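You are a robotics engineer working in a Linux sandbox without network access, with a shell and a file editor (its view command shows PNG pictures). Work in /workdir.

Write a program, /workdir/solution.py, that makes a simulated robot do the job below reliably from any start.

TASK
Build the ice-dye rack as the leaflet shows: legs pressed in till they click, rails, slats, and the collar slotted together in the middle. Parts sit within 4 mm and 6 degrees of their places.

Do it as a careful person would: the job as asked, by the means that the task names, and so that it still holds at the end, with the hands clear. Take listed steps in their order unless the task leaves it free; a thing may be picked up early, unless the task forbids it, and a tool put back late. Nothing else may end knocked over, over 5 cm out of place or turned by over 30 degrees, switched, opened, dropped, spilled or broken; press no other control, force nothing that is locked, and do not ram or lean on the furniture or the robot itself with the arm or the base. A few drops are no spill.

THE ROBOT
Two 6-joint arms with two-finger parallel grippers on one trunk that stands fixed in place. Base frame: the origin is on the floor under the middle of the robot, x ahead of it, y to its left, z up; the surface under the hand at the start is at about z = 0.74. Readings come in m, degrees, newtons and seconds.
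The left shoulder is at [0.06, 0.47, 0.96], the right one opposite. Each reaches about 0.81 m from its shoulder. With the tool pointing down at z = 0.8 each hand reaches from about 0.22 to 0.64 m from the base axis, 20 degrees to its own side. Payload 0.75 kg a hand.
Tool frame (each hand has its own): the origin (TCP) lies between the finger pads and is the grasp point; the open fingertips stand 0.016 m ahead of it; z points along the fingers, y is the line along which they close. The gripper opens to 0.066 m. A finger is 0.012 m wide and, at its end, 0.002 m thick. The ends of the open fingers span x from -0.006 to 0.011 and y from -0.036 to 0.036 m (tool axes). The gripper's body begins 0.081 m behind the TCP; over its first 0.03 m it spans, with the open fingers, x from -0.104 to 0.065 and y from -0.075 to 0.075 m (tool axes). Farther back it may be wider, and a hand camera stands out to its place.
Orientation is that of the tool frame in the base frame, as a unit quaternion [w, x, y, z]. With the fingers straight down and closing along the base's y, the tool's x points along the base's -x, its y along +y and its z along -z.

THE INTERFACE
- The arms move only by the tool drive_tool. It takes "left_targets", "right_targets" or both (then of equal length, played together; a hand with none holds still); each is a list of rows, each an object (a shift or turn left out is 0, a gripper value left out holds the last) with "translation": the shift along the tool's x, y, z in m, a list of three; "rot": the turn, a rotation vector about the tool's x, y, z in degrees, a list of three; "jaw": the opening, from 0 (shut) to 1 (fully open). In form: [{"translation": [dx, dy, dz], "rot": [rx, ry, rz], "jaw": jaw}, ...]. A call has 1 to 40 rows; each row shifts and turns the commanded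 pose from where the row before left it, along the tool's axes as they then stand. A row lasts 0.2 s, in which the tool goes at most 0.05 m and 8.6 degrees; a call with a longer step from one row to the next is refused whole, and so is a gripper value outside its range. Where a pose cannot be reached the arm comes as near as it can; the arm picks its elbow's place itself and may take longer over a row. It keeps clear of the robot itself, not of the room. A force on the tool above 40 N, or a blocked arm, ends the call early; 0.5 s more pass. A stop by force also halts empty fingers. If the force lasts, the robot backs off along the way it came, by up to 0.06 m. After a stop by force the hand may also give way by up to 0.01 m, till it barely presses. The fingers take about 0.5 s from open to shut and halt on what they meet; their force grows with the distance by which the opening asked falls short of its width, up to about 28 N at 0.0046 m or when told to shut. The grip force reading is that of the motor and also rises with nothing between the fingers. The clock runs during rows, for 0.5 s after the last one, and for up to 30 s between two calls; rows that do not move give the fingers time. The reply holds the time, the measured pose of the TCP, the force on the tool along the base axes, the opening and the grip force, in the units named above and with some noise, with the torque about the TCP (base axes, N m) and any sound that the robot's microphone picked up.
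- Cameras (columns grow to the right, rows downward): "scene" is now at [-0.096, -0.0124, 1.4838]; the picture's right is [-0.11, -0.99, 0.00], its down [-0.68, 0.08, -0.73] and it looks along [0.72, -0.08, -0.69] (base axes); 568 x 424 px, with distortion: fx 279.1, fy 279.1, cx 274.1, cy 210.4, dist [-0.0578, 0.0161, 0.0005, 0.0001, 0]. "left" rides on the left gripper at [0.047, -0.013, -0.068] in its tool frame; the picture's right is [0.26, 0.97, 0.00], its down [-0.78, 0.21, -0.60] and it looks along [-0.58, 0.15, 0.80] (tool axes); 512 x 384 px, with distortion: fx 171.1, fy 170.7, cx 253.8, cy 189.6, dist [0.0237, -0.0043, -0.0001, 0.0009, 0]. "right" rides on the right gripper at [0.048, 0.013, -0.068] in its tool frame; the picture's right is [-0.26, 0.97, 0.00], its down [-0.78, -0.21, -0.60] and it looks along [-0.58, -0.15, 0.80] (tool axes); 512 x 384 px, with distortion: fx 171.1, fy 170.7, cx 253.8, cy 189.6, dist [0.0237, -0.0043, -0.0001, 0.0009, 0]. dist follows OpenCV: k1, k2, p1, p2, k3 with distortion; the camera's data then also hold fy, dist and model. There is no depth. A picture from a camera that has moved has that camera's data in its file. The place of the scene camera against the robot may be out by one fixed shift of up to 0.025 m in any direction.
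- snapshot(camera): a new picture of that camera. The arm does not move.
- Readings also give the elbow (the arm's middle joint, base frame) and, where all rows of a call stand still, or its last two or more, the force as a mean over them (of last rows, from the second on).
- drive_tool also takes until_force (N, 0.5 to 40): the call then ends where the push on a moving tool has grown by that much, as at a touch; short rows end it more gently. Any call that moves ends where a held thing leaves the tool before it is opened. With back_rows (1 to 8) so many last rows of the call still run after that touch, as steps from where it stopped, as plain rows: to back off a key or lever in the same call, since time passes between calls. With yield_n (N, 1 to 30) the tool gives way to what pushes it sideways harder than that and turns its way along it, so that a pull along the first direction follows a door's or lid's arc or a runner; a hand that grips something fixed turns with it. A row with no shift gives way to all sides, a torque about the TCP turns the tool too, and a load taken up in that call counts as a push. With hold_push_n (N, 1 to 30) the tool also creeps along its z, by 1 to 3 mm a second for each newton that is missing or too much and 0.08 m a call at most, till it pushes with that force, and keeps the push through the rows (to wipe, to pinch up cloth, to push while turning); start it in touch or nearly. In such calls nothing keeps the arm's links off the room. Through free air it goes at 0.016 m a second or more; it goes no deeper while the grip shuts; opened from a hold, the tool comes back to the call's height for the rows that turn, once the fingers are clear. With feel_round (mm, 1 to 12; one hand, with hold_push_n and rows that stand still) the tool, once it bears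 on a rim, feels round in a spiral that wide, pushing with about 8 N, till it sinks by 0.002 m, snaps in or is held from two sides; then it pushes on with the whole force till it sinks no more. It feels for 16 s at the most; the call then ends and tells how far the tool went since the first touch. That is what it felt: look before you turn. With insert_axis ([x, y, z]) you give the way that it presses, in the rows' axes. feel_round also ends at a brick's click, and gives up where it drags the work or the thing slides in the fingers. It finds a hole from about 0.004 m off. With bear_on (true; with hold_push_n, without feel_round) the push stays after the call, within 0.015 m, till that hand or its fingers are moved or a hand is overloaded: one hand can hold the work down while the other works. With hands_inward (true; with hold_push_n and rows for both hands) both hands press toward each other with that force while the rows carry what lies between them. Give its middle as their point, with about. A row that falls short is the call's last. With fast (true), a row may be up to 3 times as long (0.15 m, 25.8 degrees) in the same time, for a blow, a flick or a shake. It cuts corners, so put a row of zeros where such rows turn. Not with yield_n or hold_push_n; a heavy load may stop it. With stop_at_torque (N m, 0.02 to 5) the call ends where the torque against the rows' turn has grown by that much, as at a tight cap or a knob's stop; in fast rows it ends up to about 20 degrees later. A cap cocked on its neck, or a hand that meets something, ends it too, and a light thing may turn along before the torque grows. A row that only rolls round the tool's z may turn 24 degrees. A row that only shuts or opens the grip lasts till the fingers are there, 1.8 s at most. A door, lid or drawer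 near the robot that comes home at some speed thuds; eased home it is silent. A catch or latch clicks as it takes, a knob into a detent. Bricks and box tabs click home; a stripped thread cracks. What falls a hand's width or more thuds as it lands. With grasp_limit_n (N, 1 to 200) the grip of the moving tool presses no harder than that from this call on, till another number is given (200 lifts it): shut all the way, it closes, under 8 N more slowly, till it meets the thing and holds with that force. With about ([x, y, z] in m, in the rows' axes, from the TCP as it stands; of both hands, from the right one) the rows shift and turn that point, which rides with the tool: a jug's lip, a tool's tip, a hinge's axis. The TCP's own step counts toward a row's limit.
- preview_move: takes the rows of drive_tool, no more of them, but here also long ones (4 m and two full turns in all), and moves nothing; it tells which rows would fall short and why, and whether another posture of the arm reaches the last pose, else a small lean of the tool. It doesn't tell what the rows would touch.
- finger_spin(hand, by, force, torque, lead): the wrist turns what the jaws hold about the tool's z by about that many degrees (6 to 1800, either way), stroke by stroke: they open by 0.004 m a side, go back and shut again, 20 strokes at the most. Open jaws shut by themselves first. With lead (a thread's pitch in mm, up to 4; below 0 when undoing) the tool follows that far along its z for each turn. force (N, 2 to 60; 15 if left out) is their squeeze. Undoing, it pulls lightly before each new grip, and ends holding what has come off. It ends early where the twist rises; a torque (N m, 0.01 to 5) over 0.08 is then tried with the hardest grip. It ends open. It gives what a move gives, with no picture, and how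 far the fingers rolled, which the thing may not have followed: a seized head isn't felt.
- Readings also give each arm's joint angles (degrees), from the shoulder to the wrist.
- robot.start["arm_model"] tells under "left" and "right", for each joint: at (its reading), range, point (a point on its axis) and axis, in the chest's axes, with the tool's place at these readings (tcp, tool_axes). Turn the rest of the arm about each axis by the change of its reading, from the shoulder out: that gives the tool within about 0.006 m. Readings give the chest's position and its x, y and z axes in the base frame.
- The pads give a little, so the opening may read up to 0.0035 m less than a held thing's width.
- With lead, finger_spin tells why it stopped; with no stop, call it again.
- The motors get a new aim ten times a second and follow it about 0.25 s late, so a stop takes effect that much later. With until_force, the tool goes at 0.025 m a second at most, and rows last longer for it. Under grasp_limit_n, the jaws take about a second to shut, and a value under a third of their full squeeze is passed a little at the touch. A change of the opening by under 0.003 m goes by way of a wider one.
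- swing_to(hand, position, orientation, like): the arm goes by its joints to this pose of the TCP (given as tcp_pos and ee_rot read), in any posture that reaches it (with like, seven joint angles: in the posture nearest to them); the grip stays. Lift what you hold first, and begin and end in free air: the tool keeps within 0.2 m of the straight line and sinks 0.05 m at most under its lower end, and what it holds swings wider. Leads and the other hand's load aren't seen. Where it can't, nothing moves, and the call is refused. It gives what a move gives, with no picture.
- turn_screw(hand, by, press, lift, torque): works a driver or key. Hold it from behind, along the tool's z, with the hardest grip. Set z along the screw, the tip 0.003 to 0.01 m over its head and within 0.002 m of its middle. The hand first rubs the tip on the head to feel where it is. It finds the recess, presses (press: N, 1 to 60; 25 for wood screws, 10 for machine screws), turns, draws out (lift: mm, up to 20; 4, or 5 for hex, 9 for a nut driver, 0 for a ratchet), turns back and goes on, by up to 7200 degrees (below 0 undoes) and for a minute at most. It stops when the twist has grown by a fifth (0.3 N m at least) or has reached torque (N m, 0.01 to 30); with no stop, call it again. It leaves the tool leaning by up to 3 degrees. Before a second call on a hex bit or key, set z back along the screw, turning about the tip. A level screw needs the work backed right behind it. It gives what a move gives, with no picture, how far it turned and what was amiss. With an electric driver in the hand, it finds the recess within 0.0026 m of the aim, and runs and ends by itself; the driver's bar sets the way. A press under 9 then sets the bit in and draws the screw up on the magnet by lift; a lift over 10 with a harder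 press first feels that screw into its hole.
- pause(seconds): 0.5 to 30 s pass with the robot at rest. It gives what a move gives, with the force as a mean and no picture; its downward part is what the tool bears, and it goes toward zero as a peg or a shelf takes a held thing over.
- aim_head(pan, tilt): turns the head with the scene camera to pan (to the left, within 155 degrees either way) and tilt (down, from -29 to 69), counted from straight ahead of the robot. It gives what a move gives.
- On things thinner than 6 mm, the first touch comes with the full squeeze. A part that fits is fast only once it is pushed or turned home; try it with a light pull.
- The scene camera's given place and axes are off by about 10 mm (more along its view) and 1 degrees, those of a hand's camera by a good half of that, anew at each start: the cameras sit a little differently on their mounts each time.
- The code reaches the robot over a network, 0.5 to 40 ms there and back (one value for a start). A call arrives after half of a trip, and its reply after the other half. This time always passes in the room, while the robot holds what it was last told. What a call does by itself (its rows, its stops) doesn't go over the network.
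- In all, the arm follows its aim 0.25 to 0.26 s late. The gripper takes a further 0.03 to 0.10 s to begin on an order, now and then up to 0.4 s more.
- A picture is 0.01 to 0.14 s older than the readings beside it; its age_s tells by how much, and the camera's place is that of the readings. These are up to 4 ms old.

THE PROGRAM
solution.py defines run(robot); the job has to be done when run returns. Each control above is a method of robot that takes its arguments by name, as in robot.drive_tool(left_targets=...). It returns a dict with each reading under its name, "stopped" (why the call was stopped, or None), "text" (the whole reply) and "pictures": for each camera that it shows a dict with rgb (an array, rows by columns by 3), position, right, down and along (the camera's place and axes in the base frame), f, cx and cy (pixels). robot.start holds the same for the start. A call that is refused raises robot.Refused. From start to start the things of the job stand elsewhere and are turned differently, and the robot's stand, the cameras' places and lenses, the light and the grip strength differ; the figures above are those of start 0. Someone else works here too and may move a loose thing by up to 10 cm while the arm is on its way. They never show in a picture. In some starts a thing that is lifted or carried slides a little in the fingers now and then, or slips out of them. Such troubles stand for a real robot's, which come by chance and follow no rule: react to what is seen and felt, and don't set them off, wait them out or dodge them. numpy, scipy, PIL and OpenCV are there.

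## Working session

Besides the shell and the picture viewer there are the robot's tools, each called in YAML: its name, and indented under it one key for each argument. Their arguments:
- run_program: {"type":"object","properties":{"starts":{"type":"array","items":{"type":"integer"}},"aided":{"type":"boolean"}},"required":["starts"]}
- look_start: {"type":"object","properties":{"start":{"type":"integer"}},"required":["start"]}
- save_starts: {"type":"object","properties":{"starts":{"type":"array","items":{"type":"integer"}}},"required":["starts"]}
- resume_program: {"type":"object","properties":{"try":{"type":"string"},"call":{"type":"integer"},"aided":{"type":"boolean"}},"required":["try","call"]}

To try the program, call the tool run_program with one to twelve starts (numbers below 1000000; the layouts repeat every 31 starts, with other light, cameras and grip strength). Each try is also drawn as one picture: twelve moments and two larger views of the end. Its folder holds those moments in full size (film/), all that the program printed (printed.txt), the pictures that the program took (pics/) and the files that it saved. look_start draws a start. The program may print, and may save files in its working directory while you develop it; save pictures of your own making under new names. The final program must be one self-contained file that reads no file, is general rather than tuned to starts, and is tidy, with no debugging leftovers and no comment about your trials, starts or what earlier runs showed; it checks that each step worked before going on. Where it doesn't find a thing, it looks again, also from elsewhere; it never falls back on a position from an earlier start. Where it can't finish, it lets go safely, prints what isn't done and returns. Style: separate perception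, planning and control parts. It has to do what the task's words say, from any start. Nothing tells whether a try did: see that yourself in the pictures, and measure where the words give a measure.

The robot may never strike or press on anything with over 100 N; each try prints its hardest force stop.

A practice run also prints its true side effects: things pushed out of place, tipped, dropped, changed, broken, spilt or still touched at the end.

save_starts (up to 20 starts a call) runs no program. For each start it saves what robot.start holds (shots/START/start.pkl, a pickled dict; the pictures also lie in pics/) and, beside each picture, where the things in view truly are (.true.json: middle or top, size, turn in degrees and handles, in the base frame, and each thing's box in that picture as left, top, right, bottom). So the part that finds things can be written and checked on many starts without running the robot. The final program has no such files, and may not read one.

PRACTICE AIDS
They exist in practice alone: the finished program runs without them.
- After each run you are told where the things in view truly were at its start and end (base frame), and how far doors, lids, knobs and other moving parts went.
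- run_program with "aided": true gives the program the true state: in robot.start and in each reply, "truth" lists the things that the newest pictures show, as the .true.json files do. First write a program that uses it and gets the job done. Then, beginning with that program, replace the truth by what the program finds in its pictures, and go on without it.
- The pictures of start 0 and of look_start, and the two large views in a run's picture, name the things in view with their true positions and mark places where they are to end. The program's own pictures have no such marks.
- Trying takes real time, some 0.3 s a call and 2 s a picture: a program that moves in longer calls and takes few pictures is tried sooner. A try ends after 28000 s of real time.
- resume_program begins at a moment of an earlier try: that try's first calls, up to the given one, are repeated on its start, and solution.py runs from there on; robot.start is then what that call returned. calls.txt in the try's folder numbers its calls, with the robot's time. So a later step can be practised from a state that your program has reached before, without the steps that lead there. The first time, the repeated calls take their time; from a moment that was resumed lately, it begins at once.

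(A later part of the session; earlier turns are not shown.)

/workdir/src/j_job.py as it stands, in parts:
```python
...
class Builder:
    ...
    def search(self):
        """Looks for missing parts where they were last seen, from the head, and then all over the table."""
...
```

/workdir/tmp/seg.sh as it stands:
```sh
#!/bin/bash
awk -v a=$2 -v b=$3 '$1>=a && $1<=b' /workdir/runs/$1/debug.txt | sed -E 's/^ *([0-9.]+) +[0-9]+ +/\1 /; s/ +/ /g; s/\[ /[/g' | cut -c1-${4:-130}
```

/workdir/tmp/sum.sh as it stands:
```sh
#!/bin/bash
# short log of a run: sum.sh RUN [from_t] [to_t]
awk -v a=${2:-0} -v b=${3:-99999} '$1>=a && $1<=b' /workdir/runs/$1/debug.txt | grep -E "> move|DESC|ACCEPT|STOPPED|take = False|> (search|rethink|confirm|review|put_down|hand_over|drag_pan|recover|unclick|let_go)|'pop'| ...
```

```bash
cd /workdir; sleep 20; cat tmp/mk1.out; tail -3 tmp/mockrun/debug2.txt | cut -c1-150
```

```text
11 The rack is built.
   sim 791 s, cpu 19 s
2 The rack is built.
   sim 687 s, cpu 24 s
 686.6   43  END le18 seat(leg 105 -68) [-0.  0.  0.]
 686.6   43  END le19 seat(leg -105 -68) [0. 0. 0.]
 686.6   43  END le20 seat(leg -105 68) [-0. -0.  0.]
```

run_program:
  starts: [31,33,42,50]
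  aided: true

```text
start 31: the program ran to its end; ended at 1107 s after 941 calls; force stops 0; side effects: none; picture: runs/021_start31/film.png
truly, at the start (base frame, m): drip pan middle [0.485, -0.026, 0.761], turned 173.0 degrees; notched rail middle [0.367, 0.29, 0.76], turned -90.0 degrees; notched rail middle [0.422, 0.29, 0.76], turned -90.0 degrees; rack slat middle [0.569, 0.39, 0.761], turned -90.0 degrees; rack slat middle [0.306, 0.323, 0.746], turned 0.0 degrees; rack slat middle [0.607, 0.301, 0.761], turned -98.0 degrees; rack slat middle [0.557, 0.25, 0.761], turned -90.0 degrees; rack slat middle [0.557, 0.205, 0.761], turned -90.0 degrees; long collar wall middle [0.349, -0.276, 0.769], turned -110.0 degrees; short collar wall middle [0.569, -0.274, 0.769], turned 177.0 degrees; long collar wall middle [0.54, -0.423, 0.767], turned 99.0 degrees; short collar wall middle [0.708, -0.293, 0.749], turned -76.0 degrees; rack leg middle [0.619, 0.166, 0.781], turned 78.0 degrees; rack leg middle [0.412, -0.318, 0.781], turned 144.0 degrees; rack leg middle [0.561, 0.151, 0.781], turned -79.0 degrees; rack leg middle [0.309, -0.143, 0.772], turned 94.0 degrees
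truly, at the end (base frame, m): drip pan middle [0.485, -0.028, 0.761], turned 173.0 degrees; notched rail middle [0.492, 0.039, 0.821], turned -7.0 degrees; notched rail middle [0.476, -0.095, 0.821], turned 173.0 degrees; rack slat middle [0.484, -0.029, 0.83], turned 173.0 degrees; rack slat middle [0.52, -0.031, 0.83], turned 173.0 degrees; rack slat middle [0.448, -0.024, 0.83], turned 173.0 degrees; rack slat middle [0.412, -0.021, 0.83], turned 173.0 degrees; rack slat middle [0.556, -0.035, 0.83], turned 173.0 degrees; long collar wall middle [0.48, -0.075, 0.856], turned -6.0 degrees; short collar wall middle [0.419, -0.022, 0.856], turned -96.0 degrees; long collar wall middle [0.49, 0.017, 0.856], turned 174.0 degrees; short collar wall middle [0.551, -0.035, 0.856], turned 83.0 degrees; rack leg middle [0.373, -0.083, 0.791], turned 42.0 degrees; rack leg middle [0.389, 0.052, 0.791], turned 108.0 degrees; rack leg middle [0.582, -0.108, 0.791], turned 31.0 degrees; bandana middle [0.686, -0.46, 0.765], its own corners [[0.665, -0.48, 0.741], [0.592, -0.407, 0.747], [0.672, -0.509, 0.765], [0.808, -0.466, 0.741]], 17% lying open
The rack is built.

start 33: the program ran to its end; ended at 1126 s after 915 calls; force stops 0; side effects: none; picture: runs/021_start33/film.png
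truly, at the start (base frame, m): drip pan middle [0.469, 0.048, 0.761], turned 179.0 degrees; notched rail middle [0.36, 0.32, 0.76], turned -85.0 degrees; notched rail middle [0.422, 0.34, 0.76], turned -90.0 degrees; rack slat middle [0.439, 0.49, 0.746], turned -86.0 degrees; rack slat middle [0.585, 0.413, 0.759], turned 120.0 degrees; rack slat middle [0.319, 0.303, 0.746], turned -179.0 degrees; rack slat middle [0.571, 0.321, 0.761], turned -81.0 degrees; rack slat middle [0.557, 0.255, 0.761], turned -90.0 degrees; long collar wall middle [0.357, -0.296, 0.769], turned 109.0 degrees; short collar wall middle [0.533, -0.391, 0.765], turned 77.0 degrees; long collar wall middle [0.387, -0.164, 0.769], turned 15.0 degrees; short collar wall middle [0.568, -0.3, 0.769], turned -180.0 degrees; rack leg middle [0.409, -0.102, 0.781], turned 159.0 degrees; rack leg middle [0.664, -0.068, 0.781], turned 9.0 degrees; rack leg middle [0.709, -0.244, 0.749], turned 87.0 degrees; rack leg middle [0.567, -0.198, 0.781], turned 167.0 degrees
truly, at the end (base frame, m): drip pan middle [0.471, 0.047, 0.761], turned 179.0 degrees; notched rail middle [0.468, -0.021, 0.821], turned 179.0 degrees; notched rail middle [0.472, 0.114, 0.821], turned -1.0 degrees; rack slat middle [0.47, 0.049, 0.83], turned -1.0 degrees; rack slat middle [0.543, 0.045, 0.83], turned -2.0 degrees; rack slat middle [0.435, 0.044, 0.83], turned 178.0 degrees; rack slat middle [0.398, 0.048, 0.83], turned 179.0 degrees; rack slat middle [0.507, 0.047, 0.83], turned 178.0 degrees; long collar wall middle [0.472, 0.092, 0.856], turned -3.0 degrees; short collar wall middle [0.404, 0.049, 0.856], turned 89.0 degrees; long collar wall middle [0.469, 0.0, 0.856], turned 177.0 degrees; short collar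 wall middle [0.537, 0.043, 0.856], turned -92.0 degrees; rack leg middle [0.364, -0.019, 0.791], turned 164.0 degrees; rack leg middle [0.574, -0.024, 0.791], turned 58.0 degrees; rack leg middle [0.367, 0.117, 0.791], turned -119.0 degrees; bandana middle [0.686, -0.41, 0.765], its own corners [[0.665, -0.43, 0.741], [0.592, -0.357, 0.747], [0.672, -0.459, 0.765], [0.808, -0.416, 0.741]], 17% lying open
The rack is built.

start 42: the program ran to its end; ended at 851 s after 735 calls; force stops 0; side effects: none; picture: runs/021_start42/film.png
truly, at the start (base frame, m): drip pan middle [0.478, -0.035, 0.761], turned -90.0 degrees; notched rail middle [0.317, 0.24, 0.76], turned -90.0 degrees; notched rail middle [0.372, 0.24, 0.76], turned -90.0 degrees; rack slat middle [0.507, 0.335, 0.761], turned -90.0 degrees; rack slat middle [0.507, 0.29, 0.761], turned -90.0 degrees; rack slat middle [0.609, 0.26, 0.757], turned 91.0 degrees; rack slat middle [0.507, 0.2, 0.761], turned -90.0 degrees; rack slat middle [0.285, 0.217, 0.755], turned 179.0 degrees; long collar wall middle [0.288, -0.299, 0.769], turned -99.0 degrees; short collar wall middle [0.657, -0.34, 0.745], turned -97.0 degrees; long collar wall middle [0.393, -0.31, 0.769], turned -90.0 degrees; short collar wall middle [0.518, -0.4, 0.769], turned -180.0 degrees; rack leg middle [0.618, -0.13, 0.781], turned -104.0 degrees; rack leg middle [0.544, -0.369, 0.781], turned -88.0 degrees; rack leg middle [0.326, -0.067, 0.781], turned 68.0 degrees; rack leg middle [0.514, -0.311, 0.781], turned 1.0 degrees
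truly, at the end (base frame, m): drip pan middle [0.387, -0.036, 0.761], turned -90.0 degrees; notched rail middle [0.32, -0.035, 0.821], turned 90.0 degrees; notched rail middle [0.456, -0.035, 0.821], turned 90.0 degrees; rack slat middle [0.387, -0.036, 0.83], turned 90.0 degrees; rack slat middle [0.387, 0.0, 0.83], turned 90.0 degrees; rack slat middle [0.386, 0.037, 0.83], turned 90.0 degrees; rack slat middle [0.387, -0.108, 0.83], turned 90.0 degrees; rack slat middle [0.387, -0.071, 0.83], turned -90.0 degrees; long collar wall middle [0.343, -0.036, 0.856], turned -91.0 degrees; short collar wall middle [0.388, -0.102, 0.856], turned 180.0 degrees; long collar wall middle [0.434, -0.036, 0.856], turned -91.0 degrees; short collar wall middle [0.389, 0.03, 0.856], turned 0.0 degrees; rack leg middle [0.456, 0.069, 0.791], turned -74.0 degrees; rack leg middle [0.319, -0.141, 0.791], turned -118.0 degrees; rack leg middle [0.455, -0.141, 0.791], turned -6.0 degrees; rack leg middle [0.32, 0.069, 0.791], turned 16.0 degrees
The rack is built.

start 50: the program ran to its end; ended at 741 s after 652 calls; force stops 0; side effects: none; picture: runs/021_start50/film.png
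truly, at the start (base frame, m): drip pan middle [0.527, -0.035, 0.761], turned -90.0 degrees; notched rail middle [0.367, 0.24, 0.76], turned -90.0 degrees; notched rail middle [0.422, 0.24, 0.76], turned -90.0 degrees; rack slat middle [0.574, 0.363, 0.755], turned 5.0 degrees; rack slat middle [0.557, 0.29, 0.761], turned -90.0 degrees; rack slat middle [0.557, 0.245, 0.761], turned -90.0 degrees; rack slat middle [0.557, 0.2, 0.761], turned -90.0 degrees; rack slat middle [0.557, 0.155, 0.761], turned -90.0 degrees; long collar wall middle [0.343, -0.324, 0.769], turned 86.0 degrees; short collar wall middle [0.505, -0.503, 0.76], turned -18.0 degrees; long collar wall middle [0.419, -0.197, 0.769], turned 6.0 degrees; short collar wall middle [0.567, -0.4, 0.769], turned -180.0 degrees; rack leg middle [0.472, -0.312, 0.781], turned 70.0 degrees; rack leg middle [0.707, -0.302, 0.749], turned -90.0 degrees; rack leg middle [0.655, -0.136, 0.781], turned -149.0 degrees; rack leg middle [0.391, -0.278, 0.781], turned -168.0 degrees
truly, at the end (base frame, m): drip pan middle [0.429, -0.034, 0.761], turned -90.0 degrees; notched rail middle [0.362, -0.034, 0.821], turned -90.0 degrees; notched rail middle [0.498, -0.033, 0.821], turned 90.0 degrees; rack slat middle [0.43, 0.039, 0.83], turned 90.0 degrees; rack slat middle [0.43, -0.033, 0.83], turned -90.0 degrees; rack slat middle [0.43, 0.003, 0.83], turned -90.0 degrees; rack slat middle [0.431, -0.105, 0.83], turned 90.0 degrees; rack slat middle [0.428, -0.07, 0.83], turned -90.0 degrees; long collar wall middle [0.476, -0.033, 0.856], turned -89.0 degrees; short collar wall middle [0.429, 0.033, 0.856], turned -179.0 degrees; long collar wall middle [0.384, -0.033, 0.856], turned 91.0 degrees; short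 collar wall middle [0.431, -0.1, 0.856], turned 0.0 degrees; rack leg middle [0.361, 0.071, 0.791], turned 145.0 degrees; rack leg middle [0.498, -0.139, 0.791], turned 25.0 degrees; rack leg middle [0.362, -0.139, 0.791], turned -171.0 degrees; rack leg middle [0.497, 0.071, 0.791], turned 70.0 degrees
The rack is built.
```

```bash
cd /workdir; cp solution.py tmp/sol_021.py; tmp/sum.sh 021_start31 | cut -c1-90 | head -120; grep -h ANCHOR runs/021_*/debug.txt | grep -v " 0.0 " | cut -c1-100 | head -20
```

```text
42 > search
42 MOVE c0.8 le20 l -45 -> l -45 seat(leg -105 -68)
74 D True h -0.1 beside 0.6 ['snap']
78 ACCEPT? le20 [-0. -0. -0.] 0.0 mm 0.1 deg
78 MOVE c0.3 le17 r -15 -> r -15 seat(leg 105 -68)
103 D True h -0.4 beside 0.2 ['snap']
107 ACCEPT? le17 [ 0. -0. -0.] 0.0 mm 0.1 deg
107 MOVE c1.3 le18 r -30 -> r -30 seat(leg -105 68)
132 D True h 1.2 beside 0.6 ['snap']
136 ACCEPT? le18 [ 0. -0.  0.] 0.0 mm 0.1 deg
136 MOVE c0.3 le19 l -30 -> l -30 seat(leg 105 68)
160 D True h 1.3 beside 1.4 ['snap']
165 ACCEPT? le19 [-0.1  0.   0.1] 0.1 mm 0.1 deg
165 > review 3
178 MOVE c1.6 ra2 l -45 -> l -45 seat(rail 0 68)
204 D True h 0.7 beside 1.0 []
208 ACCEPT? ra2 [-0.5 -0.1  0.1] 0.5 mm 0.2 deg
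208 MOVE c0.2 ra3 l 15 -> l 15 seat(rail 0 -68)
216 < take = False
216 > search
219 > review 3
231 MOVE c1.3 ra3 l -15 -> l -15 seat(rail 0 -68)
255 D True h 2.4 beside 1.3 []
260 ACCEPT? ra3 [-0.1  0.5  0.2] 0.6 mm 0.1 deg
260 > review 4
272 MOVE c3.2 sl12 l 15 HANDOVER -> r -45 seat(slat -72 0)
285 > hand_over sl12 plan c2.8 sl12 l 15 HANDOVER -> r -45 seat(slat -72 0)
320 D True h 1.9 beside 2.7 []
324 ACCEPT? sl12 [-0.4 -3.9  0. ] 3.9 mm 0.5 deg
324 > confirm sl12 seat(slat -72 0) 0.4
327 MOVE c0.1 sl11 l -15 -> l -15 seat(slat 72 0)
352 D True h -0.9 beside 1.5 []
356 ACCEPT? sl11 [-0.4  0.2 -0. ] 0.5 mm 0.2 deg
356 MOVE c2.3 sl14 l -45 -> l -45 seat(slat -36 0)
388 D True h -0.3 beside 0.9 []
392 ACCEPT? sl14 [ 0.  -2.4 -0.1] 2.4 mm 0.5 deg
392 MOVE c0.9 sl13 l -15 -> l -15 seat(slat 36 0)
412 D False h 7.2 beside 2.6 []
421 D True h -0.7 beside 0.5 []
426 ACCEPT? sl13 [-0.1 -0.2 -0. ] 0.2 mm 0.1 deg
426 MOVE c2.8 sl10 l -45 -> l -45 seat(slat 0 0)
458 D True h -0.0 beside 0.5 []
463 ACCEPT? sl10 [-0.2 -0.1 -0.1] 0.2 mm 0.5 deg
463 > confirm sl14 seat(slat -36 0) 2
469 > review 5
478 MOVE c0.9 lo5 r 45 -> r 45 seat(long wall 0 -46)
519 D False h -0.7 beside 3.8 []
540 D False h -0.4 beside 3.6 []
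560 D True h -0.8 beside 2.4 []
565 ACCEPT? lo5 [ 1.6  2.  -0.3] 2.5 mm 1.1 deg
565 > confirm lo5 seat(long wall 0 -46) 0.4
573 MOVE c0.2 lo4 r 15 -> r 15 seat(long wall 0 46)
595 D True h 0.0 beside 0.8 []
599 ACCEPT? lo4 [ 0.7  0.3 -0.2] 0.8 mm 0.6 deg
599 > review 6
610 MOVE c0.1 sh8 r -15 -> r -15 seat(short wall 66 0)
638 D False h 13.4 beside 0.7 []
655 D False h 19.3 beside 3.1 []
673 D False h 19.4 beside 0.8 []
675 > put_down sh8
689 > confirm lo4 seat(long wall 0 46) 2
710 ACCEPT? lo4 [ 1.   0.7 -0. ] 1.2 mm 0.2 deg
710 > confirm lo5 seat(long wall 0 -46) 2
716 > confirm sl11 seat(slat 72 0) 2
718 > review 4
730 MOVE c0.7 lo5 l 30 -> l 30 seat(long wall 382 172)
762 > confirm sl13 seat(slat 36 0) 2
768 MOVE c0.5 lo4 r -15 -> r -15 seat(long wall 466 -260)
788 MOVE c0.9 sl11 r 15 -> r 15 seat(slat 72 0)
792 < take = False
792 MOVE c0.7 sl11 r -15 -> r -15 seat(slat 72 0)
806 < take = False
806 MOVE c0.9 sl11 r -15 -> r -15 seat(slat 72 0)
816 < take = False
816 MOVE c1.1 sl11 l -30 -> l -30 seat(slat 72 0)
823 < take = False
823 MOVE c0.9 sl11 r 15 -> r 15 seat(slat 72 0)
838 < take = False
838 MOVE c0.8 sl11 r 0 -> r 0 seat(slat 72 0)
862 D True h -1.5 beside 0.6 []
866 ACCEPT? sl11 [ 0.3  1.7 -0.1] 1.7 mm 0.2 deg
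866 > review 5
874 MOVE c0.4 lo5 l -30 -> l -30 seat(long wall 0 -46)
900 D True h 0.5 beside 1.0 []
904 ACCEPT? lo5 [ 0.6 -0.6 -0.1] 0.9 mm 0.8 deg
904 MOVE c0.1 lo4 r -15 -> r -15 seat(long wall 0 46)
928 D True h 2.1 beside 0.8 []
932 ACCEPT? lo4 [ 0.6  1.8 -0.1] 1.9 mm 0.5 deg
932 > review 6
941 MOVE c0.1 sh8 r -15 -> r -15 seat(short wall 66 0)
975 D True h -1.2 beside 1.7 []
979 ACCEPT? sh8 [ 1.2  1.9 -0.4] 2.3 mm 0.7 deg
979 > confirm sl11 seat(slat 72 0) 2
982 MOVE c9.3 sh7 r 45 HANDOVER -> l 0 seat(short wall 370 160)
1000 > hand_over sh7 plan c2.2 sh7 r 45 HANDOVER -> l 0 seat(short wall 370 160)
1042 MOVE c2.9 sh7 r -30 -> r -30 seat(short wall -66 0)
1056 < take = False
1056 MOVE c1.7 sh7 r -45 -> r -45 seat(short wall -66 0)
1083 D True h -0.1 beside 1.1 []
1087 ACCEPT? sh7 [-0.4 -0.8 -0.4] 1.0 mm 0.7 deg
1087 > review None
1097 > confirm sh7 seat(short wall -66 0) 2
1103 TIME CAP
 329.6   55   ANCHOR left adrift 
 336.3   56   ANCHOR right adrift 
```

```bash
cd /workdir; tmp/seg.sh 021_start31 478 521 125; tmp/seg.sh 021_start31 622 676 125
```

```text
478.0 look 80 left bo0:0.87/0.3 d[0.1 -0.3 0.1] [0.2 0.1 0.1] pa1:0.83/0.5 d[0.1 -0.2 0.1] [0.2 0.1 0.1] ra2:0.61/0.5 ra3:0.8
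478.0 > move plan c0.9 lo5 r[site [28.4 0. 13.6] lean 45 open 32 c0.0] -> r[site [28.4 0. 13.6] lean 45 open 32 c0.3] seat(lo
481.3 > take lo5 r[site [28.4 0. 13.6] lean 45 open 32 c0.0]
484.9 look 81 right lo5:0.89/1.0 d[2.3 0.2 0.9] [-0. 0.4 -0.1] sh7:0.91/0.8 sh8:0.91/0.9 lo4:0.91/1.0
486.6 look 82 right lo5:0.87/1.0 d[-0.2 0.2 0.3] [-0. 0. -0.] sh8:0.91/0.4 sh7:0.83/0.3 lo4:0.92/0.7
487.5 steer z798.1 err [0.6 -2.9 -0.3] [-0.1 -0.1 -0.3] F [0.1 -0.3 2.4]
488.3 steer z792.3 err [1.2 -0.9 1.4] [-0.4 -0.7 0.1] F [1. -1.6 2.2]
489.0 steer z787.3 err [-1.3 0.2 -1. ] [-0. 0.2 0.1] F [-3. -0.1 2.4]
489.8 steer z781.3 err [-2.1 0.5 -0.4] [-0. 0.5 0.1] F [-4.4 1.5 2.1]
490.5 steer z778.3 err [-1. -0.2 -0.1] [-0.1 0. 0.2] F [-3.5 0.5 1.5]
491.5 < grip right 0 = 9
491.5 < take = True
493.1 > deliver lo5 seat(long wall 0 -46)
493.1 > lower lo5 r[site [-28.1 0. 12.4] lean 45 open 32 c0.3] seat(long wall 0 -46) [0. -0. 0. -0. -0. 0.]
502.9 look 83 right pa1:0.85/0.2 d[1.7 -0.5 0.3] [0.1 0.1 -0. ] lo5:0.81/0.6 d[-4.2 0.2 4. ] [-0.4 -3.5 -0.1] sl13:0.96/0.4 s
504.3 look 84 right pa1:0.83/0.1 d[0.4 -0.1 -0. ] [0.1 0. -0. ] sl13:0.96/0.4 d[0.3 -0.1 -0.1] [0.2 -0.1 -0. ] sl10:0.98/0.7 
505.2 steer z883.4 err [-2.9 -3.7 -6.2] [-1. 0.8 -0.1] F [-2.2 -5.9 0.5]
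506.0 steer z876.8 err [-1.3 -0.7 -2.9] [-0.1 0. 0.1] F [-0.2 -2.1 0.7]
506.7 steer z873.9 err [-1.2 -0.9 -1.2] [-0.2 0. 0.1] F [-0.4 -1.1 2.4]
507.5 steer z872.7 err [-0.7 -0.9 -0.5] [-0.4 -0.3 0.1] F [-3.3 -5. 3.4]
509.5 steer z876.8 err [-2.2 0.1 -0.8] [0.1 0.4 0.2] F [-3.6 -7.4 0.4]
510.2 steer z875.8 err [-1.1 -0.3 -0.2] [0.2 -0.1 0. ] F [0.2 1.4 1.3]
511.0 steer z875.6 err [-1.4 -1. -2.7] [-0.3 0. 0.2] F [0.5 1. 1.1]
511.8 steer z873.8 err [-0.6 -1.8 -1.5] [-0.6 -0.2 0.2] F [-3.6 -7. 3.6]
513.7 steer z876.8 err [-1.2 -1.6 -2.9] [-0.4 0.4 0. ] F [1.2 2.9 -0.1]
514.4 steer z873.8 err [-0.2 -1.5 -0.9] [-0.5 0.2 0.1] F [-1.5 -2.4 2.2]
515.2 steer z872.8 err [0.1 -1.5 -0.2] [-0.5 -0.1 0.1] F [-2.7 -3.8 1.8]
517.1 steer z878.5 err [-1.3 -2.8 -0.2] [-0.2 0.1 0.1] F [1. 3.8 0.7]
517.9 steer z876.8 err [-1.7 -3.4 -3.9] [-0.7 0.3 0. ] F [-1.7 -4.9 1.2]
518.6 steer z872.8 err [-1. -3.2 -0.8] [-1. -0.1 0.1] F [-3.7 -5.5 5.6]
519.4 steer z872.1 err [-0.7 -2.9 -0.1] [-0.8 -0.2 0.3] F [-2.7 -3.7 9. ]
519.4 DESCENDED False h -0.7 beside 3.8 []
622.6 < grip right 0 = 9
622.6 < take = True
624.2 > deliver sh8 seat(short wall 66 0)
624.2 > lower sh8 r[site [-0.1 0. 18.8] lean -15 open 32 c0.0] seat(short wall 66 0) [0. -0. -0. -0. 0. 0.]
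628.4 look 100 right pa1:0.69/0.2 d[0.1 -0.5 -0. ] [-0. -0. -0.1] sh8:0.87/0.5 d[-1.6 -0.2 -1.4] [0.5 2.4 0.1] lo5:0.93/0.7 l
629.8 look 101 right pa1:0.77/0.2 d[-0.1 0.1 -0.1] [-0. -0. 0.] lo5:0.81/0.6 d[0. 0. -0.1] [-0. -0.1 0. ] lo4:0.94/0.7 sl11:0
630.8 steer z922.7 err [-1. -0.4 -0.4] [0.1 -0.1 -0. ] F [3.1 3. 0.4]
631.6 steer z919.3 err [-0.9 -0.5 3. ] [0.1 -0.1 -0. ] F [-2.7 -2.2 0.4]
632.3 steer z916.3 err [0.4 -0.2 4.5] [0.4 -0.2 0.2] F [0.3 0.5 1.2]
633.1 steer z916.3 err [0.6 -0.4 1.8] [0.5 -0.3 0. ] F [0.5 1.2 1.2]
634.0 steer z913.3 err [-1.2 -2.1 -4.7] [-0.5 0.6 0. ] F [-2.1 -2.9 0.7]
634.8 steer z905.5 err [-0.2 -1.7 -5.2] [-0.5 0.6 -0.3] F [0.9 0.7 1.4]
635.6 steer z897.3 err [0.3 -1.3 -3.7] [-0.8 0.5 -0.3] F [-1.2 -0.4 1.2]
636.3 steer z890.5 err [0.2 1.3 -0.1] [-0.1 -0. -0. ] F [1.8 2.6 6.2]
637.3 bear 2 moved [-0.2 -0.8 -3. ] F [4.2 3.9 6.9]
638.2 bear 4 moved [-0.3 -0.1 -0.8] F [1.4 2.8 8. ]
638.2 DESCENDED False h 13.4 beside 0.7 []
640.8 < lower = False
640.8 > lower sh8 r[site [-2. 0.1 17. ] lean -18 open 32 c0.0] seat(short wall 66 0) [-0. -0. 0. -0. -0. 0.]
642.3 look 102 right pa1:0.72/0.2 d[0.3 -0.2 0. ] [0. 0. 0.] sh8:0.84/0.5 d[0.2 -0.1 -0. ] [0.4 10.8 0.3] lo5:0.91/0.7 lo4:0.
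642.3 < lower = False
642.3 > lower sh8 r[site [-5. 0.1 16.4] lean -28 open 32 c0.1] seat(short wall 66 0) [-2.3 0.4 -0. 0. -0. 1.4]
643.9 look 103 right pa1:0.78/0.2 d[-0.1 -0.1 -0.1] [0. 0. 0.] sh8:0.91/0.6 d[1.1 0. 1.9] [0.1 0.6 0.1] lo5:0.89/0.7 lo4:0.91
645.3 look 104 right pa1:0.74/0.1 d[-0. -0. 0.2] [-0. -0. 0.] lo4:0.90/0.5 d[0.1 -0.1 0.3] [-0. 0.1 0. ] lo5:0.85/0.7 sl11:0.
646.2 steer z930.4 err [-1.4 -2.1 -5.2] [-0.5 0.5 -0.2] F [-1. -0.6 1.7]
647.0 steer z922.1 err [-0.1 -0.2 -1. ] [0. 0.2 -0.1] F [1. 1. 2.5]
647.8 steer z918.1 err [0.6 0.5 -1.2] [-0. 0.2 -0.1] F [0.7 0.2 1.4]
648.5 steer z917.8 err [0.6 0.4 -1.4] [-0.1 0.1 -0.1] F [0.8 0.5 2. ]
649.3 steer z913.4 err [0.6 -0.6 -1.1] [-0. -0.2 -0.1] F [2. 0.9 1.4]
650.0 steer z909.3 err [0.3 -1.7 -0.7] [0.1 -0.3 -0. ] F [2.2 0.2 0.8]
650.8 steer z905.6 err [-1. -1.9 -2. ] [-0.4 0.2 0.2] F [-3.5 -3.5 0.6]
651.5 steer z900.5 err [-0.9 -1.5 -0.9] [-0.4 0.2 0.1] F [-2.5 -2.7 0.3]
652.3 steer z896.6 err [1.2 0.9 2.4] [0.5 -0.4 0.1] F [0.8 0. 1.9]
653.0 steer z893.6 err [0.4 1. 1.3] [0.4 -0. 0. ] F [0.4 0. 2. ]
653.8 steer z890.6 err [0.7 2.5 4.5] [0.7 -0.2 -0.1] F [1.1 1.6 5.3]
654.8 bear 2 moved [-0. 0.1 -1.1] F [0.5 1.6 11.7]
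655.7 bear 4 moved [0.1 -0.1 0.1] F [-0.3 1.5 13.4]
655.7 DESCENDED False h 19.3 beside 3.1 []
658.0 < lower = False
658.0 > lower sh8 r[site [-5.1 -0. 18.5] lean -29 open 32 c0.1] seat(short wall 66 0) [0.7 -0.8 0. 0. 0. 8.1]
659.6 look 105 right pa1:0.76/0.2 d[-0.2 0.2 0.2] [-0.1 -0. -0. ] sh8:0.83/0.6 d[-0.1 0. 0.3] [0.1 0.4 0. ] lo4:0.93/0.6 lo5:
661.1 look 106 right pa1:0.77/0.1 d[0.1 0. -0.2] [0. 0. 0.] lo4:0.89/0.5 d[0.2 0. 0.1] [0.2 -0.1 -0. ] lo5:0.91/0.7 sl11:0.17
662.1 steer z926.7 err [-1.4 -2.3 -2.5] [-0.3 0.1 0.3] F [1. 0.5 1.6]
662.8 steer z921.1 err [-0.6 -1.6 -3. ] [-0.3 0.2 0.2] F [-1.2 -1.3 1.1]
663.6 steer z918.0 err [-0.2 -1.5 -0.5] [-0.4 0.2 0.1] F [-1.8 -0.7 0.9]
664.3 steer z917.5 err [1.1 0.1 -0.3] [0.2 -0.2 -0. ] F [0.7 1.5 0.6]
665.1 steer z917.2 err [1.1 -0.4 -0.8] [0.2 -0.2 -0.2] F [1.2 1.3 1.1]
665.9 steer z916.4 err [0.6 -0.5 -1.2] [0.1 0.1 -0.1] F [-0.8 -0.5 1. ]
666.7 steer z912.2 err [-0.1 -0.8 0.6] [0. 0.2 -0.3] F [-0.3 0. 1.4]
667.5 steer z909.2 err [-0.1 -0.9 -1.4] [-0.3 0.2 0.1] F [-0.5 -0.3 1.5]
668.2 steer z904.8 err [0.3 -0.3 -0.2] [-0.2 0.2 0. ] F [0.2 0.8 1.9]
669.0 steer z901.6 err [0. 0. 0.1] [0.1 -0. -0.1] F [1.4 0.8 1.9]
669.7 steer z898.6 err [0. 0.3 0.5] [0.1 -0. -0.1] F [-0.5 -1.3 1.6]
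670.5 steer z895.6 err [0.2 0.9 0.5] [0.1 -0. -0.1] F [0.6 0.3 1.7]
671.2 steer z892.6 err [0.2 1.5 2.1] [0.4 -0.2 -0.2] F [1.2 -0.2 5.8]
672.2 bear 2 moved [-0.2 -0.1 -0.3] F [-1.3 -1.9 9.2]
673.1 bear 4 moved [-0.1 -1. -0. ] F [-0.8 0.2 10.2]
673.1 DESCENDED False h 19.4 beside 0.8 []
675.5 < lower = False
675.5 < move = True
675.5 > put_down sh8
675.5 > deliver sh8 seat(short wall 394 -164)
675.5 > lower sh8 r[site [-5.5 -0.1 18.7] lean -29 open 32 c0.1] seat(short wall 394 -164) [0. 0. 0. -0. -0. -0.]
```

```bash
cd /workdir; cat tmp/tr.py; python3 tmp/tr.py 021_start31 lo,sh 96 108 | cut -c1-200
```

```text
# truth of parts in the pan's frame over a range of looks (only changes are shown).  usage: tr.py RUN prefix,prefix N0 N1
import sys,pickle,numpy as np,math,re
np.set_printoptions(precision=1,suppress=True,linewidth=200)
KIND={'drip pan':'pa','notched rail':'ra','rack slat':'sl','rack leg':'le','long collar wall':'lo','short collar wall':'sh'}
run,kinds,a,b=sys.argv[1],sys.argv[2].split(','),int(sys.argv[3]),int(sys.argv[4])
times={int(m[2]):float(m[1]) for m in re.finditer(r'^\s*(\S+)\s+\d+\s+look (\d+)',open(f'/workdir/runs/{run}/debug.txt').read(),re.M)}
pan=None; seen=[]
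for n in range(1,b+1):
    try: tr=pickle.load(open(f'/workdir/runs/{run}/looks/{n:03d}.pkl','rb'))[5]
    except FileNotFoundError: break
    tr=tr['things'] if isinstance(tr,dict) else tr
    if n==a and len(sys.argv)>5: print(tr[0])
    for t in tr:
        if t['name']=='drip pan': pan=t
    if n<a: continue
    th=math.radians(pan['yaw']); R=np.array([[math.cos(th),math.sin(th),0],[-math.sin(th),math.cos(th),0],[0,0,1]]); out=[]
    for t in tr:
        k=KIND.get(t['name'])
        if k in kinds:
            key=[x for x in t if 'turn' in x or 'yaw' in x][0]; c=np.array(t['centre']); sig=np.r_[c*1000,t[key],t.get('tilt',0)]
            if any(np.abs(sig-s).max()<1.1 for s in seen): continue
            seen.append(sig); p=R@(c-pan['centre'])*1000 if k!='pa' else c*1000
            out.append('%s%s y%.1f t%s'%(k,p,(t[key]-(k!='pa')*math.degrees(th)+45)%180-45,t.get('tilt','-')))
    if out: print(n,times.get(n),' '.join(out))
96 604.7 lo[ 0.3 46.4 95. ] y0.0 t0 sh[-113.4  233.9    8. ] y4.0 t0 lo[  2.4 -44.   95. ] y2.0 t0 sh[-253.6  235.8  -12. ] y111.0 t103
100 628.4 sh[ 71.2   2.7 178. ] y91.0 t3
101 629.8 sh[ 68.9   5.4 148. ] y91.0 t1
102 642.3 lo[ 3.2 47.7 95. ] y3.0 t0 sh[ 69.7   6.5 178. ] y91.0 t11 lo[  4.9 -39.7  95. ] y4.0 t0
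103 643.9 sh[ 74.1  12.1 171. ] y92.0 t1
104 645.3 sh[ 74.   13.1 154. ] y92.0 t1
105 659.6 lo[ 6.3 47.1 95. ] y3.0 t0 sh[ 70.9  13.7 174. ] y92.0 t1 lo[  8.8 -39.2  95. ] y5.0 t0
106 661.1 sh[ 73.8  14.1 150. ] y92.0 t1
107 681.2 sh[ 76.  152.4  42. ] y-7.0 t1 lo[ 12.7 -37.7  95. ] y6.0 t0
108 689.7 sh[ 72.3 149.9   8. ] y-8.0 t0
```

```bash
cd /workdir; cat > tmp/st.py <<'EOF'
# descents by kind: usage st.py RUNGLOB
import sys,glob,re,collections
for f in sorted(sum([glob.glob(f'/workdir/runs/{g}*/debug.txt') for g in sys.argv[1:]],[])):
    out=collections.defaultdict(list); kind=None; T=0; takes=[0,0]
    for l in open(f):
        m=re.search(r'> lower (\w\w)\d+ (\w).*lean (\S+) .*seat\(',l)
        if m: kind=m[1]; tag=m[2]+m[3]
        m=re.search(r'DESCENDED (\w+) h (\S+) beside (\S+)',l)
        if m: out[kind].append(('' if m[1]=='True' else '!')+tag+':%.0f/%s'%(float(m[2]),m[3]))
        m=re.search(r'< take = (\w+)',l)
        if m: takes[m[1]=='False']+=1
        T=l.split()[0]
    print(f.split('/')[-2],T,'takes',takes)
    for k in ('le','ra','sl','lo','sh'):
        if k in ('lo','sh') or any('!' in x for x in out[k]): print('   ',k,' '.join(out[k]))
EOF
python3 tmp/st.py 021 018_start4; for r in 33 42 50; do tmp/sum.sh 021_start$r | grep -vE "D True|ACCEPT|review|MOVE c[01]\.. .* seat\((leg|rail|slat|long wall|short wall) -?(105|0|36|72|66) " | cut -c1-90; echo; done
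```

```text
018_start43 675.0 takes [20, 0]
    le r-15:0/0.9 !r-45:12/2.7 r-44:0/3.9 r0:-0/0.4 r-30:-0/1.0
    lo r-15:0/0.3 r-0:-0/0.7
    sh r30:-0/1.8 r0:-0/1.1
018_start44 717.0 takes [19, 0]
    le r-30:0/1.3 !r15:11/2.1 !r8:11/2.7 !r8:11/0.8 !r8:11/1.7 r-15:0/0.4 r-15:0/0.4 r-0:-0/1.0
    lo r15:0/0.5 r15:1/0.5
    sh r-0:-1/2.1
021_start31 1106.6 takes [25, 7]
    sl r-45:2/2.7 l-15:-1/1.5 l-45:-0/0.9 !l-15:7/2.6 l-15:-1/0.5 l-45:-0/0.5 r0:-2/0.6
    lo !r45:-1/3.8 !r49:-0/3.6 r49:-1/2.4 r15:0/0.8 l-30:0/1.0 r-15:2/0.8
    sh !r-15:13/0.7 !r-28:19/3.1 !r-29:19/0.8 r-15:-1/1.7 r-45:-0/1.1
021_start33 1125.6 takes [19, 38]
    lo l-30:1/0.6 r30:2/1.0
    sh r-30:-0/0.9 l-30:0/1.9
021_start42 851.4 takes [23, 2]
    sl !r45:12/0.6 !r45:10/1.2 !r45:10/1.7 !r45:8/1.5 r-0:-1/1.3 l45:-0/0.9 l15:-1/0.3 l16:-1/0.7 l-15:-0/0.8
    lo r-15:1/0.8 r-0:3/0.7
    sh r30:2/0.6 r-30:1/0.5
021_start50 740.6 takes [19, 1]
    lo r15:0/0.8 r0:0/0.8
    sh r30:-1/1.7 !r0:16/0.8 !r2:36/1.0 !r7:19/1.1 r12:-1/0.7
41 > search
99 MOVE c4.0 le19 r -45 -> r -45 seat(leg 394 52)
154 MOVE c4.8 le17 r -30 HANDOVER -> l 45 seat(leg 105 -68)
168 > hand_over le17 plan c4.0 le17 r -30 HANDOVER -> l 45 seat(leg 105 -68)
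248 < take = False
392 < take = False
405 < take = False
418 < take = False
431 < take = False
431 MOVE c2.0 sl14 l -15 -> l -15 seat(slat 0 0)
444 < take = False
444 MOVE c2.1 sl14 l 30 -> l 30 seat(slat 0 0)
458 < take = False
467 < take = False
467 MOVE c2.1 sl14 l 30 -> l 30 seat(slat 0 0)
482 < take = False
482 MOVE c2.0 sl14 l 0 -> l 0 seat(slat 0 0)
495 < take = False
495 MOVE c2.1 sl14 l -30 -> l -30 seat(slat 0 0)
509 < take = False
509 MOVE c2.1 sl14 l 30 -> l 30 seat(slat 0 0)
523 < take = False
523 MOVE c2.1 sl14 l 15 -> l 15 seat(slat 0 0)
532 < take = False
532 MOVE c2.1 sl14 l -30 -> l -30 seat(slat 0 0)
546 < take = False
546 MOVE c2.2 sl14 l -15 -> l -15 seat(slat 0 0)
555 < take = False
555 MOVE c2.1 sl14 l -30 -> l -30 seat(slat 0 0)
565 < take = False
565 MOVE c2.2 sl14 l 0 -> l 0 seat(slat 0 0)
574 < take = False
574 MOVE c2.3 sl14 l 30 -> l 30 seat(slat 0 0)
588 < take = False
588 MOVE c2.3 sl14 l -30 -> l -30 seat(slat 0 0)
602 < take = False
602 MOVE c2.5 sl14 l 15 -> l 15 seat(slat 0 0)
616 < take = False
616 MOVE c2.5 sl14 l -15 -> l -15 seat(slat 0 0)
631 < take = False
631 MOVE c2.7 sl14 l 15 -> l 15 seat(slat 0 0)
644 < take = False
644 MOVE c2.8 sl14 l -15 -> l -15 seat(slat 0 0)
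659 < take = False
659 MOVE c2.9 sl14 l 15 -> l 15 seat(slat 0 0)
673 < take = False
673 MOVE c2.8 sl14 l 0 -> l 0 seat(slat 0 0)
687 < take = False
687 MOVE c2.9 sl14 l 15 -> l 15 seat(slat 0 0)
702 < take = False
702 MOVE c2.9 sl14 l -45 -> l -45 seat(slat 0 0)
716 < take = False
716 MOVE c3.0 sl14 l -30 -> l -30 seat(slat 0 0)
726 < take = False
726 MOVE c3.0 sl14 l 0 -> l 0 seat(slat 0 0)
741 < take = False
741 MOVE c2.9 sl14 l -45 -> l -45 seat(slat 0 0)
756 < take = False
756 MOVE c3.0 sl14 l -15 -> l -15 seat(slat 0 0)
767 < take = False
767 MOVE c3.0 sl14 l -15 -> l -15 seat(slat 0 0)
776 < take = False
776 MOVE c3.0 sl13 l askew 15 -> l askew 15 seat(slat 0 0)
807 MOVE c2.0 sl14 l 0 -> l 0 seat(slat -36 0)
820 < take = False
820 MOVE c3.0 sl14 l 15 -> l 15 seat(slat -36 0)
829 < take = False
829 MOVE c2.8 sl14 l 0 -> l 0 seat(slat -36 0)
838 < take = False
838 MOVE c3.0 sl14 l 0 -> l 0 seat(slat -36 0)
851 < take = False
851 MOVE c3.0 sl14 l -15 -> l -15 seat(slat -36 0)
861 < take = False
861 MOVE c3.0 sl14 l 0 -> l 0 seat(slat -36 0)
875 < take = False
875 MOVE c3.1 sl14 l 45 -> l 45 seat(slat -36 0)
909 > confirm sl14 seat(slat -36 0) 0.4
921 MOVE c3.1 lo4 r 30 HANDOVER -> l -30 seat(long wall 0 46)
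933 > hand_over lo4 plan c2.6 lo4 r 30 HANDOVER -> l -30 seat(long wall 0 46)
1003 > confirm sl11 seat(slat -72 0) 2
1059 MOVE c4.4 sh8 r 0 -> r 0 seat(short wall 382 -140)
1084 MOVE c2.1 sh8 l -30 -> l -30 seat(short wall 66 0)
1122 TIME CAP

43 > search
43 MOVE c0.4 le20 r 0 -> r 0 seat(leg 346 -284)
68 > drag_pan plan c1.4 pa1 r 0 -> r 0 seat(pan 384 -35)
281 MOVE c3.2 sl11 l 15 HANDOVER -> r -45 seat(slat -72 0)
294 > hand_over sl11 plan c2.8 sl11 l 15 HANDOVER -> r -45 seat(slat -72 0)
311 < take = False
314 > hand_over sl11 plan c4.5 sl11 l 7 HANDOVER -> r -45 seat(slat -72 0)
329 < take = False
332 > hand_over sl11 plan c4.6 sl11 l 7 HANDOVER -> r 45 seat(slat -72 0)
368 D False h 11.8 beside 0.6 []
379 D False h 10.4 beside 1.2 []
389 D False h 10.3 beside 1.7 []
399 D False h 8.1 beside 1.5 []
400 > put_down sl11
650 > confirm lo5 seat(long wall 0 46) 0.4
667 > confirm lo5 seat(long wall 0 46) 0.4
731 > confirm lo4 seat(long wall 0 -46) 2
736 MOVE c9.7 sh7 r 15 HANDOVER -> l -45 seat(short wall 538 -56)
753 > hand_over sh7 plan c5.0 sh7 r 15 HANDOVER -> l -45 seat(short wall 538 -56)
834 > confirm lo5 seat(long wall 0 46) 2

43 > search
43 > drag_pan plan c1.5 pa1 r -15 -> r -15 seat(pan 429 -35)
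152 MOVE c4.4 le17 r -30 -> r -30 seat(leg 430 -284)
261 < take = False
261 > search
312 MOVE c3.1 sl14 l -30 HANDOVER -> r 30 seat(slat -72 0)
324 > search
325 STOPPED stopped in row 1 (left hand): the held thing left the tool; the commanded pose
325 > recover
329 > search
346 MOVE c3.2 sl13 l 15 HANDOVER -> r -45 seat(slat -72 0)
358 > hand_over sl13 plan c2.8 sl13 l 15 HANDOVER -> r -45 seat(slat -72 0)
406 MOVE c2.1 sl14 l -45 -> l -45 seat(slat -36 0)
662 D False h 16.5 beside 0.8 []
671 D False h 35.9 beside 1.0 []
690 D False h 18.9 beside 1.1 []
715 > confirm sl13 seat(slat -72 0) 2
```

```bash
cd /workdir; tmp/seg.sh 021_start33 379 406 150; tmp/seg.sh 021_start33 876 893 150;  python3 tmp/tr.py 021_start33 sl 60 64 | cut -c1-300
```

```text
386.1 look 66 left sl14:0.99/1.0 d[1.4 -0.1 -0.6] [0.1 -0.1 0.1]
387.6 look 67 left sl14:0.99/1.0 d[0.1 -0.1 0.2] [0.1 -0.1 0. ]
388.4 steer z777.3 err [1.1 0.5 -0.7] [0. 0.2 -0.2] F [0.6 0.2 2.4]
389.1 steer z771.8 err [0.8 0.2 0.2] [-0.2 0.1 -0.1] F [0.1 -1.2 1.9]
389.9 steer z766.8 err [-0.2 0. -0.6] [0.1 -0.2 0.5] F [1.2 -0.4 2.8]
390.6 steer z761.2 err [-0.1 0.3 4.2] [0.1 -0.2 0.4] F [-3.8 6. 17.8]
392.2 < take = False
392.2 < move = True
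392.2 > move plan c1.9 sl14 l[site [5.6 0. 13. ] lean 15 open 23 c1.4] -> l[site [5.6 0. 13. ] lean 15 open 23 c0.4] seat(slat 0 0)
392.2 > take sl14 l[site [5.6 0. 13. ] lean 15 open 23 c1.4]
399.2 look 68 left sl14:0.99/1.0 d[1.2 -0.3 -0.1] [0.1 -0.4 0. ] pa1:0.88/0.4 d[0.9 -0.3 -0. ] [0. -0.1 -0. ] le20:0.91/0.4 sl11:0.86/0.1 ra3:0.91/0.4
400.7 look 69 left sl14:0.99/0.9 d[0.1 0.1 0.2] [0. -0.1 0. ] pa1:0.81/0.2 d[0.1 0.2 0.1] [-0. 0. -0.] le20:0.91/0.2
401.6 steer z778.4 err [-0. -0.2 -0.8] [0. -0.3 -0.1] F [1.5 -1.6 2.4]
402.5 steer z773.1 err [-1. 1.7 -1.9] [0.4 0.3 0. ] F [-1.6 0.5 2.7]
403.3 steer z766.2 err [-1.6 1.8 -0.4] [0.3 0.6 -0. ] F [-1.3 1.6 2.9]
404.0 steer z760.9 err [-0.8 1.7 4.7] [0.3 0. 0.5] F [-8.3 3.8 20. ]
405.6 < take = False
405.6 < move = True
405.6 > move plan c1.9 sl14 l[site [-1.7 0. 14. ] lean -15 open 23 c1.4] -> l[site [-1.7 0. 14. ] lean -15 open 23 c0.4] seat(slat 0 0)
405.6 > take sl14 l[site [-1.7 0. 14. ] lean -15 open 23 c1.4]
883.0 look 145 left sl14:0.99/1.0 d[1.1 -0.1 -2.9] [0.3 -0.2 -0.1] pa1:0.94/0.1 d[0.4 -0.4 -0.4] [0. 0. -0.]
884.5 look 146 left sl14:0.99/1.0 d[0.2 0.1 0.1] [0.1 -0.3 0.2]
885.3 steer z777.8 err [1.5 1.1 0.6] [-0.2 0. 0.2] F [-2.8 1.2 2.2]
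886.1 steer z771.8 err [1.6 0.8 0.2] [-0.1 -0.2 0.3] F [-2.5 0.9 3.1]
886.8 steer z766.8 err [1.8 0.5 -0.2] [0.1 -0.3 0.3] F [-2.8 1.8 2.2]
887.6 steer z761.6 err [1.4 0. 0.9] [0.1 -0.3 0.3] F [-2.9 1.2 4.7]
888.3 steer z757.8 err [2.1 -0.3 4.1] [-0.2 -1.2 -0.3] F [-6.9 8.6 19.4]
889.2 < grip left 0 = 10.8
889.2 < take = True
891.1 > deliver sl14 seat(slat -36 0)
891.1 > lower sl14 l[site [-7.4 0. 15.7] lean 46 open 23 c0.5] seat(slat -36 0) [0. 0. 0. -0. 0. 0.]
60 349.7 sl[  37.7 -441.4  -15. ] y95.0 t0 sl[-72.    0.7  69. ] y0.0 t0 sl[ 154.4 -252.3  -15. ] y2.0 t0 sl[72.   1.3 69. ] y0.0 t0 sl[ -84.4 -208.5    0. ] y91.0 t0
63 366.7 sl[-35.    0.4 118. ] y0.0 t0
64 368.0 sl[-33.   -1.6  91. ] y0.0 t1
```

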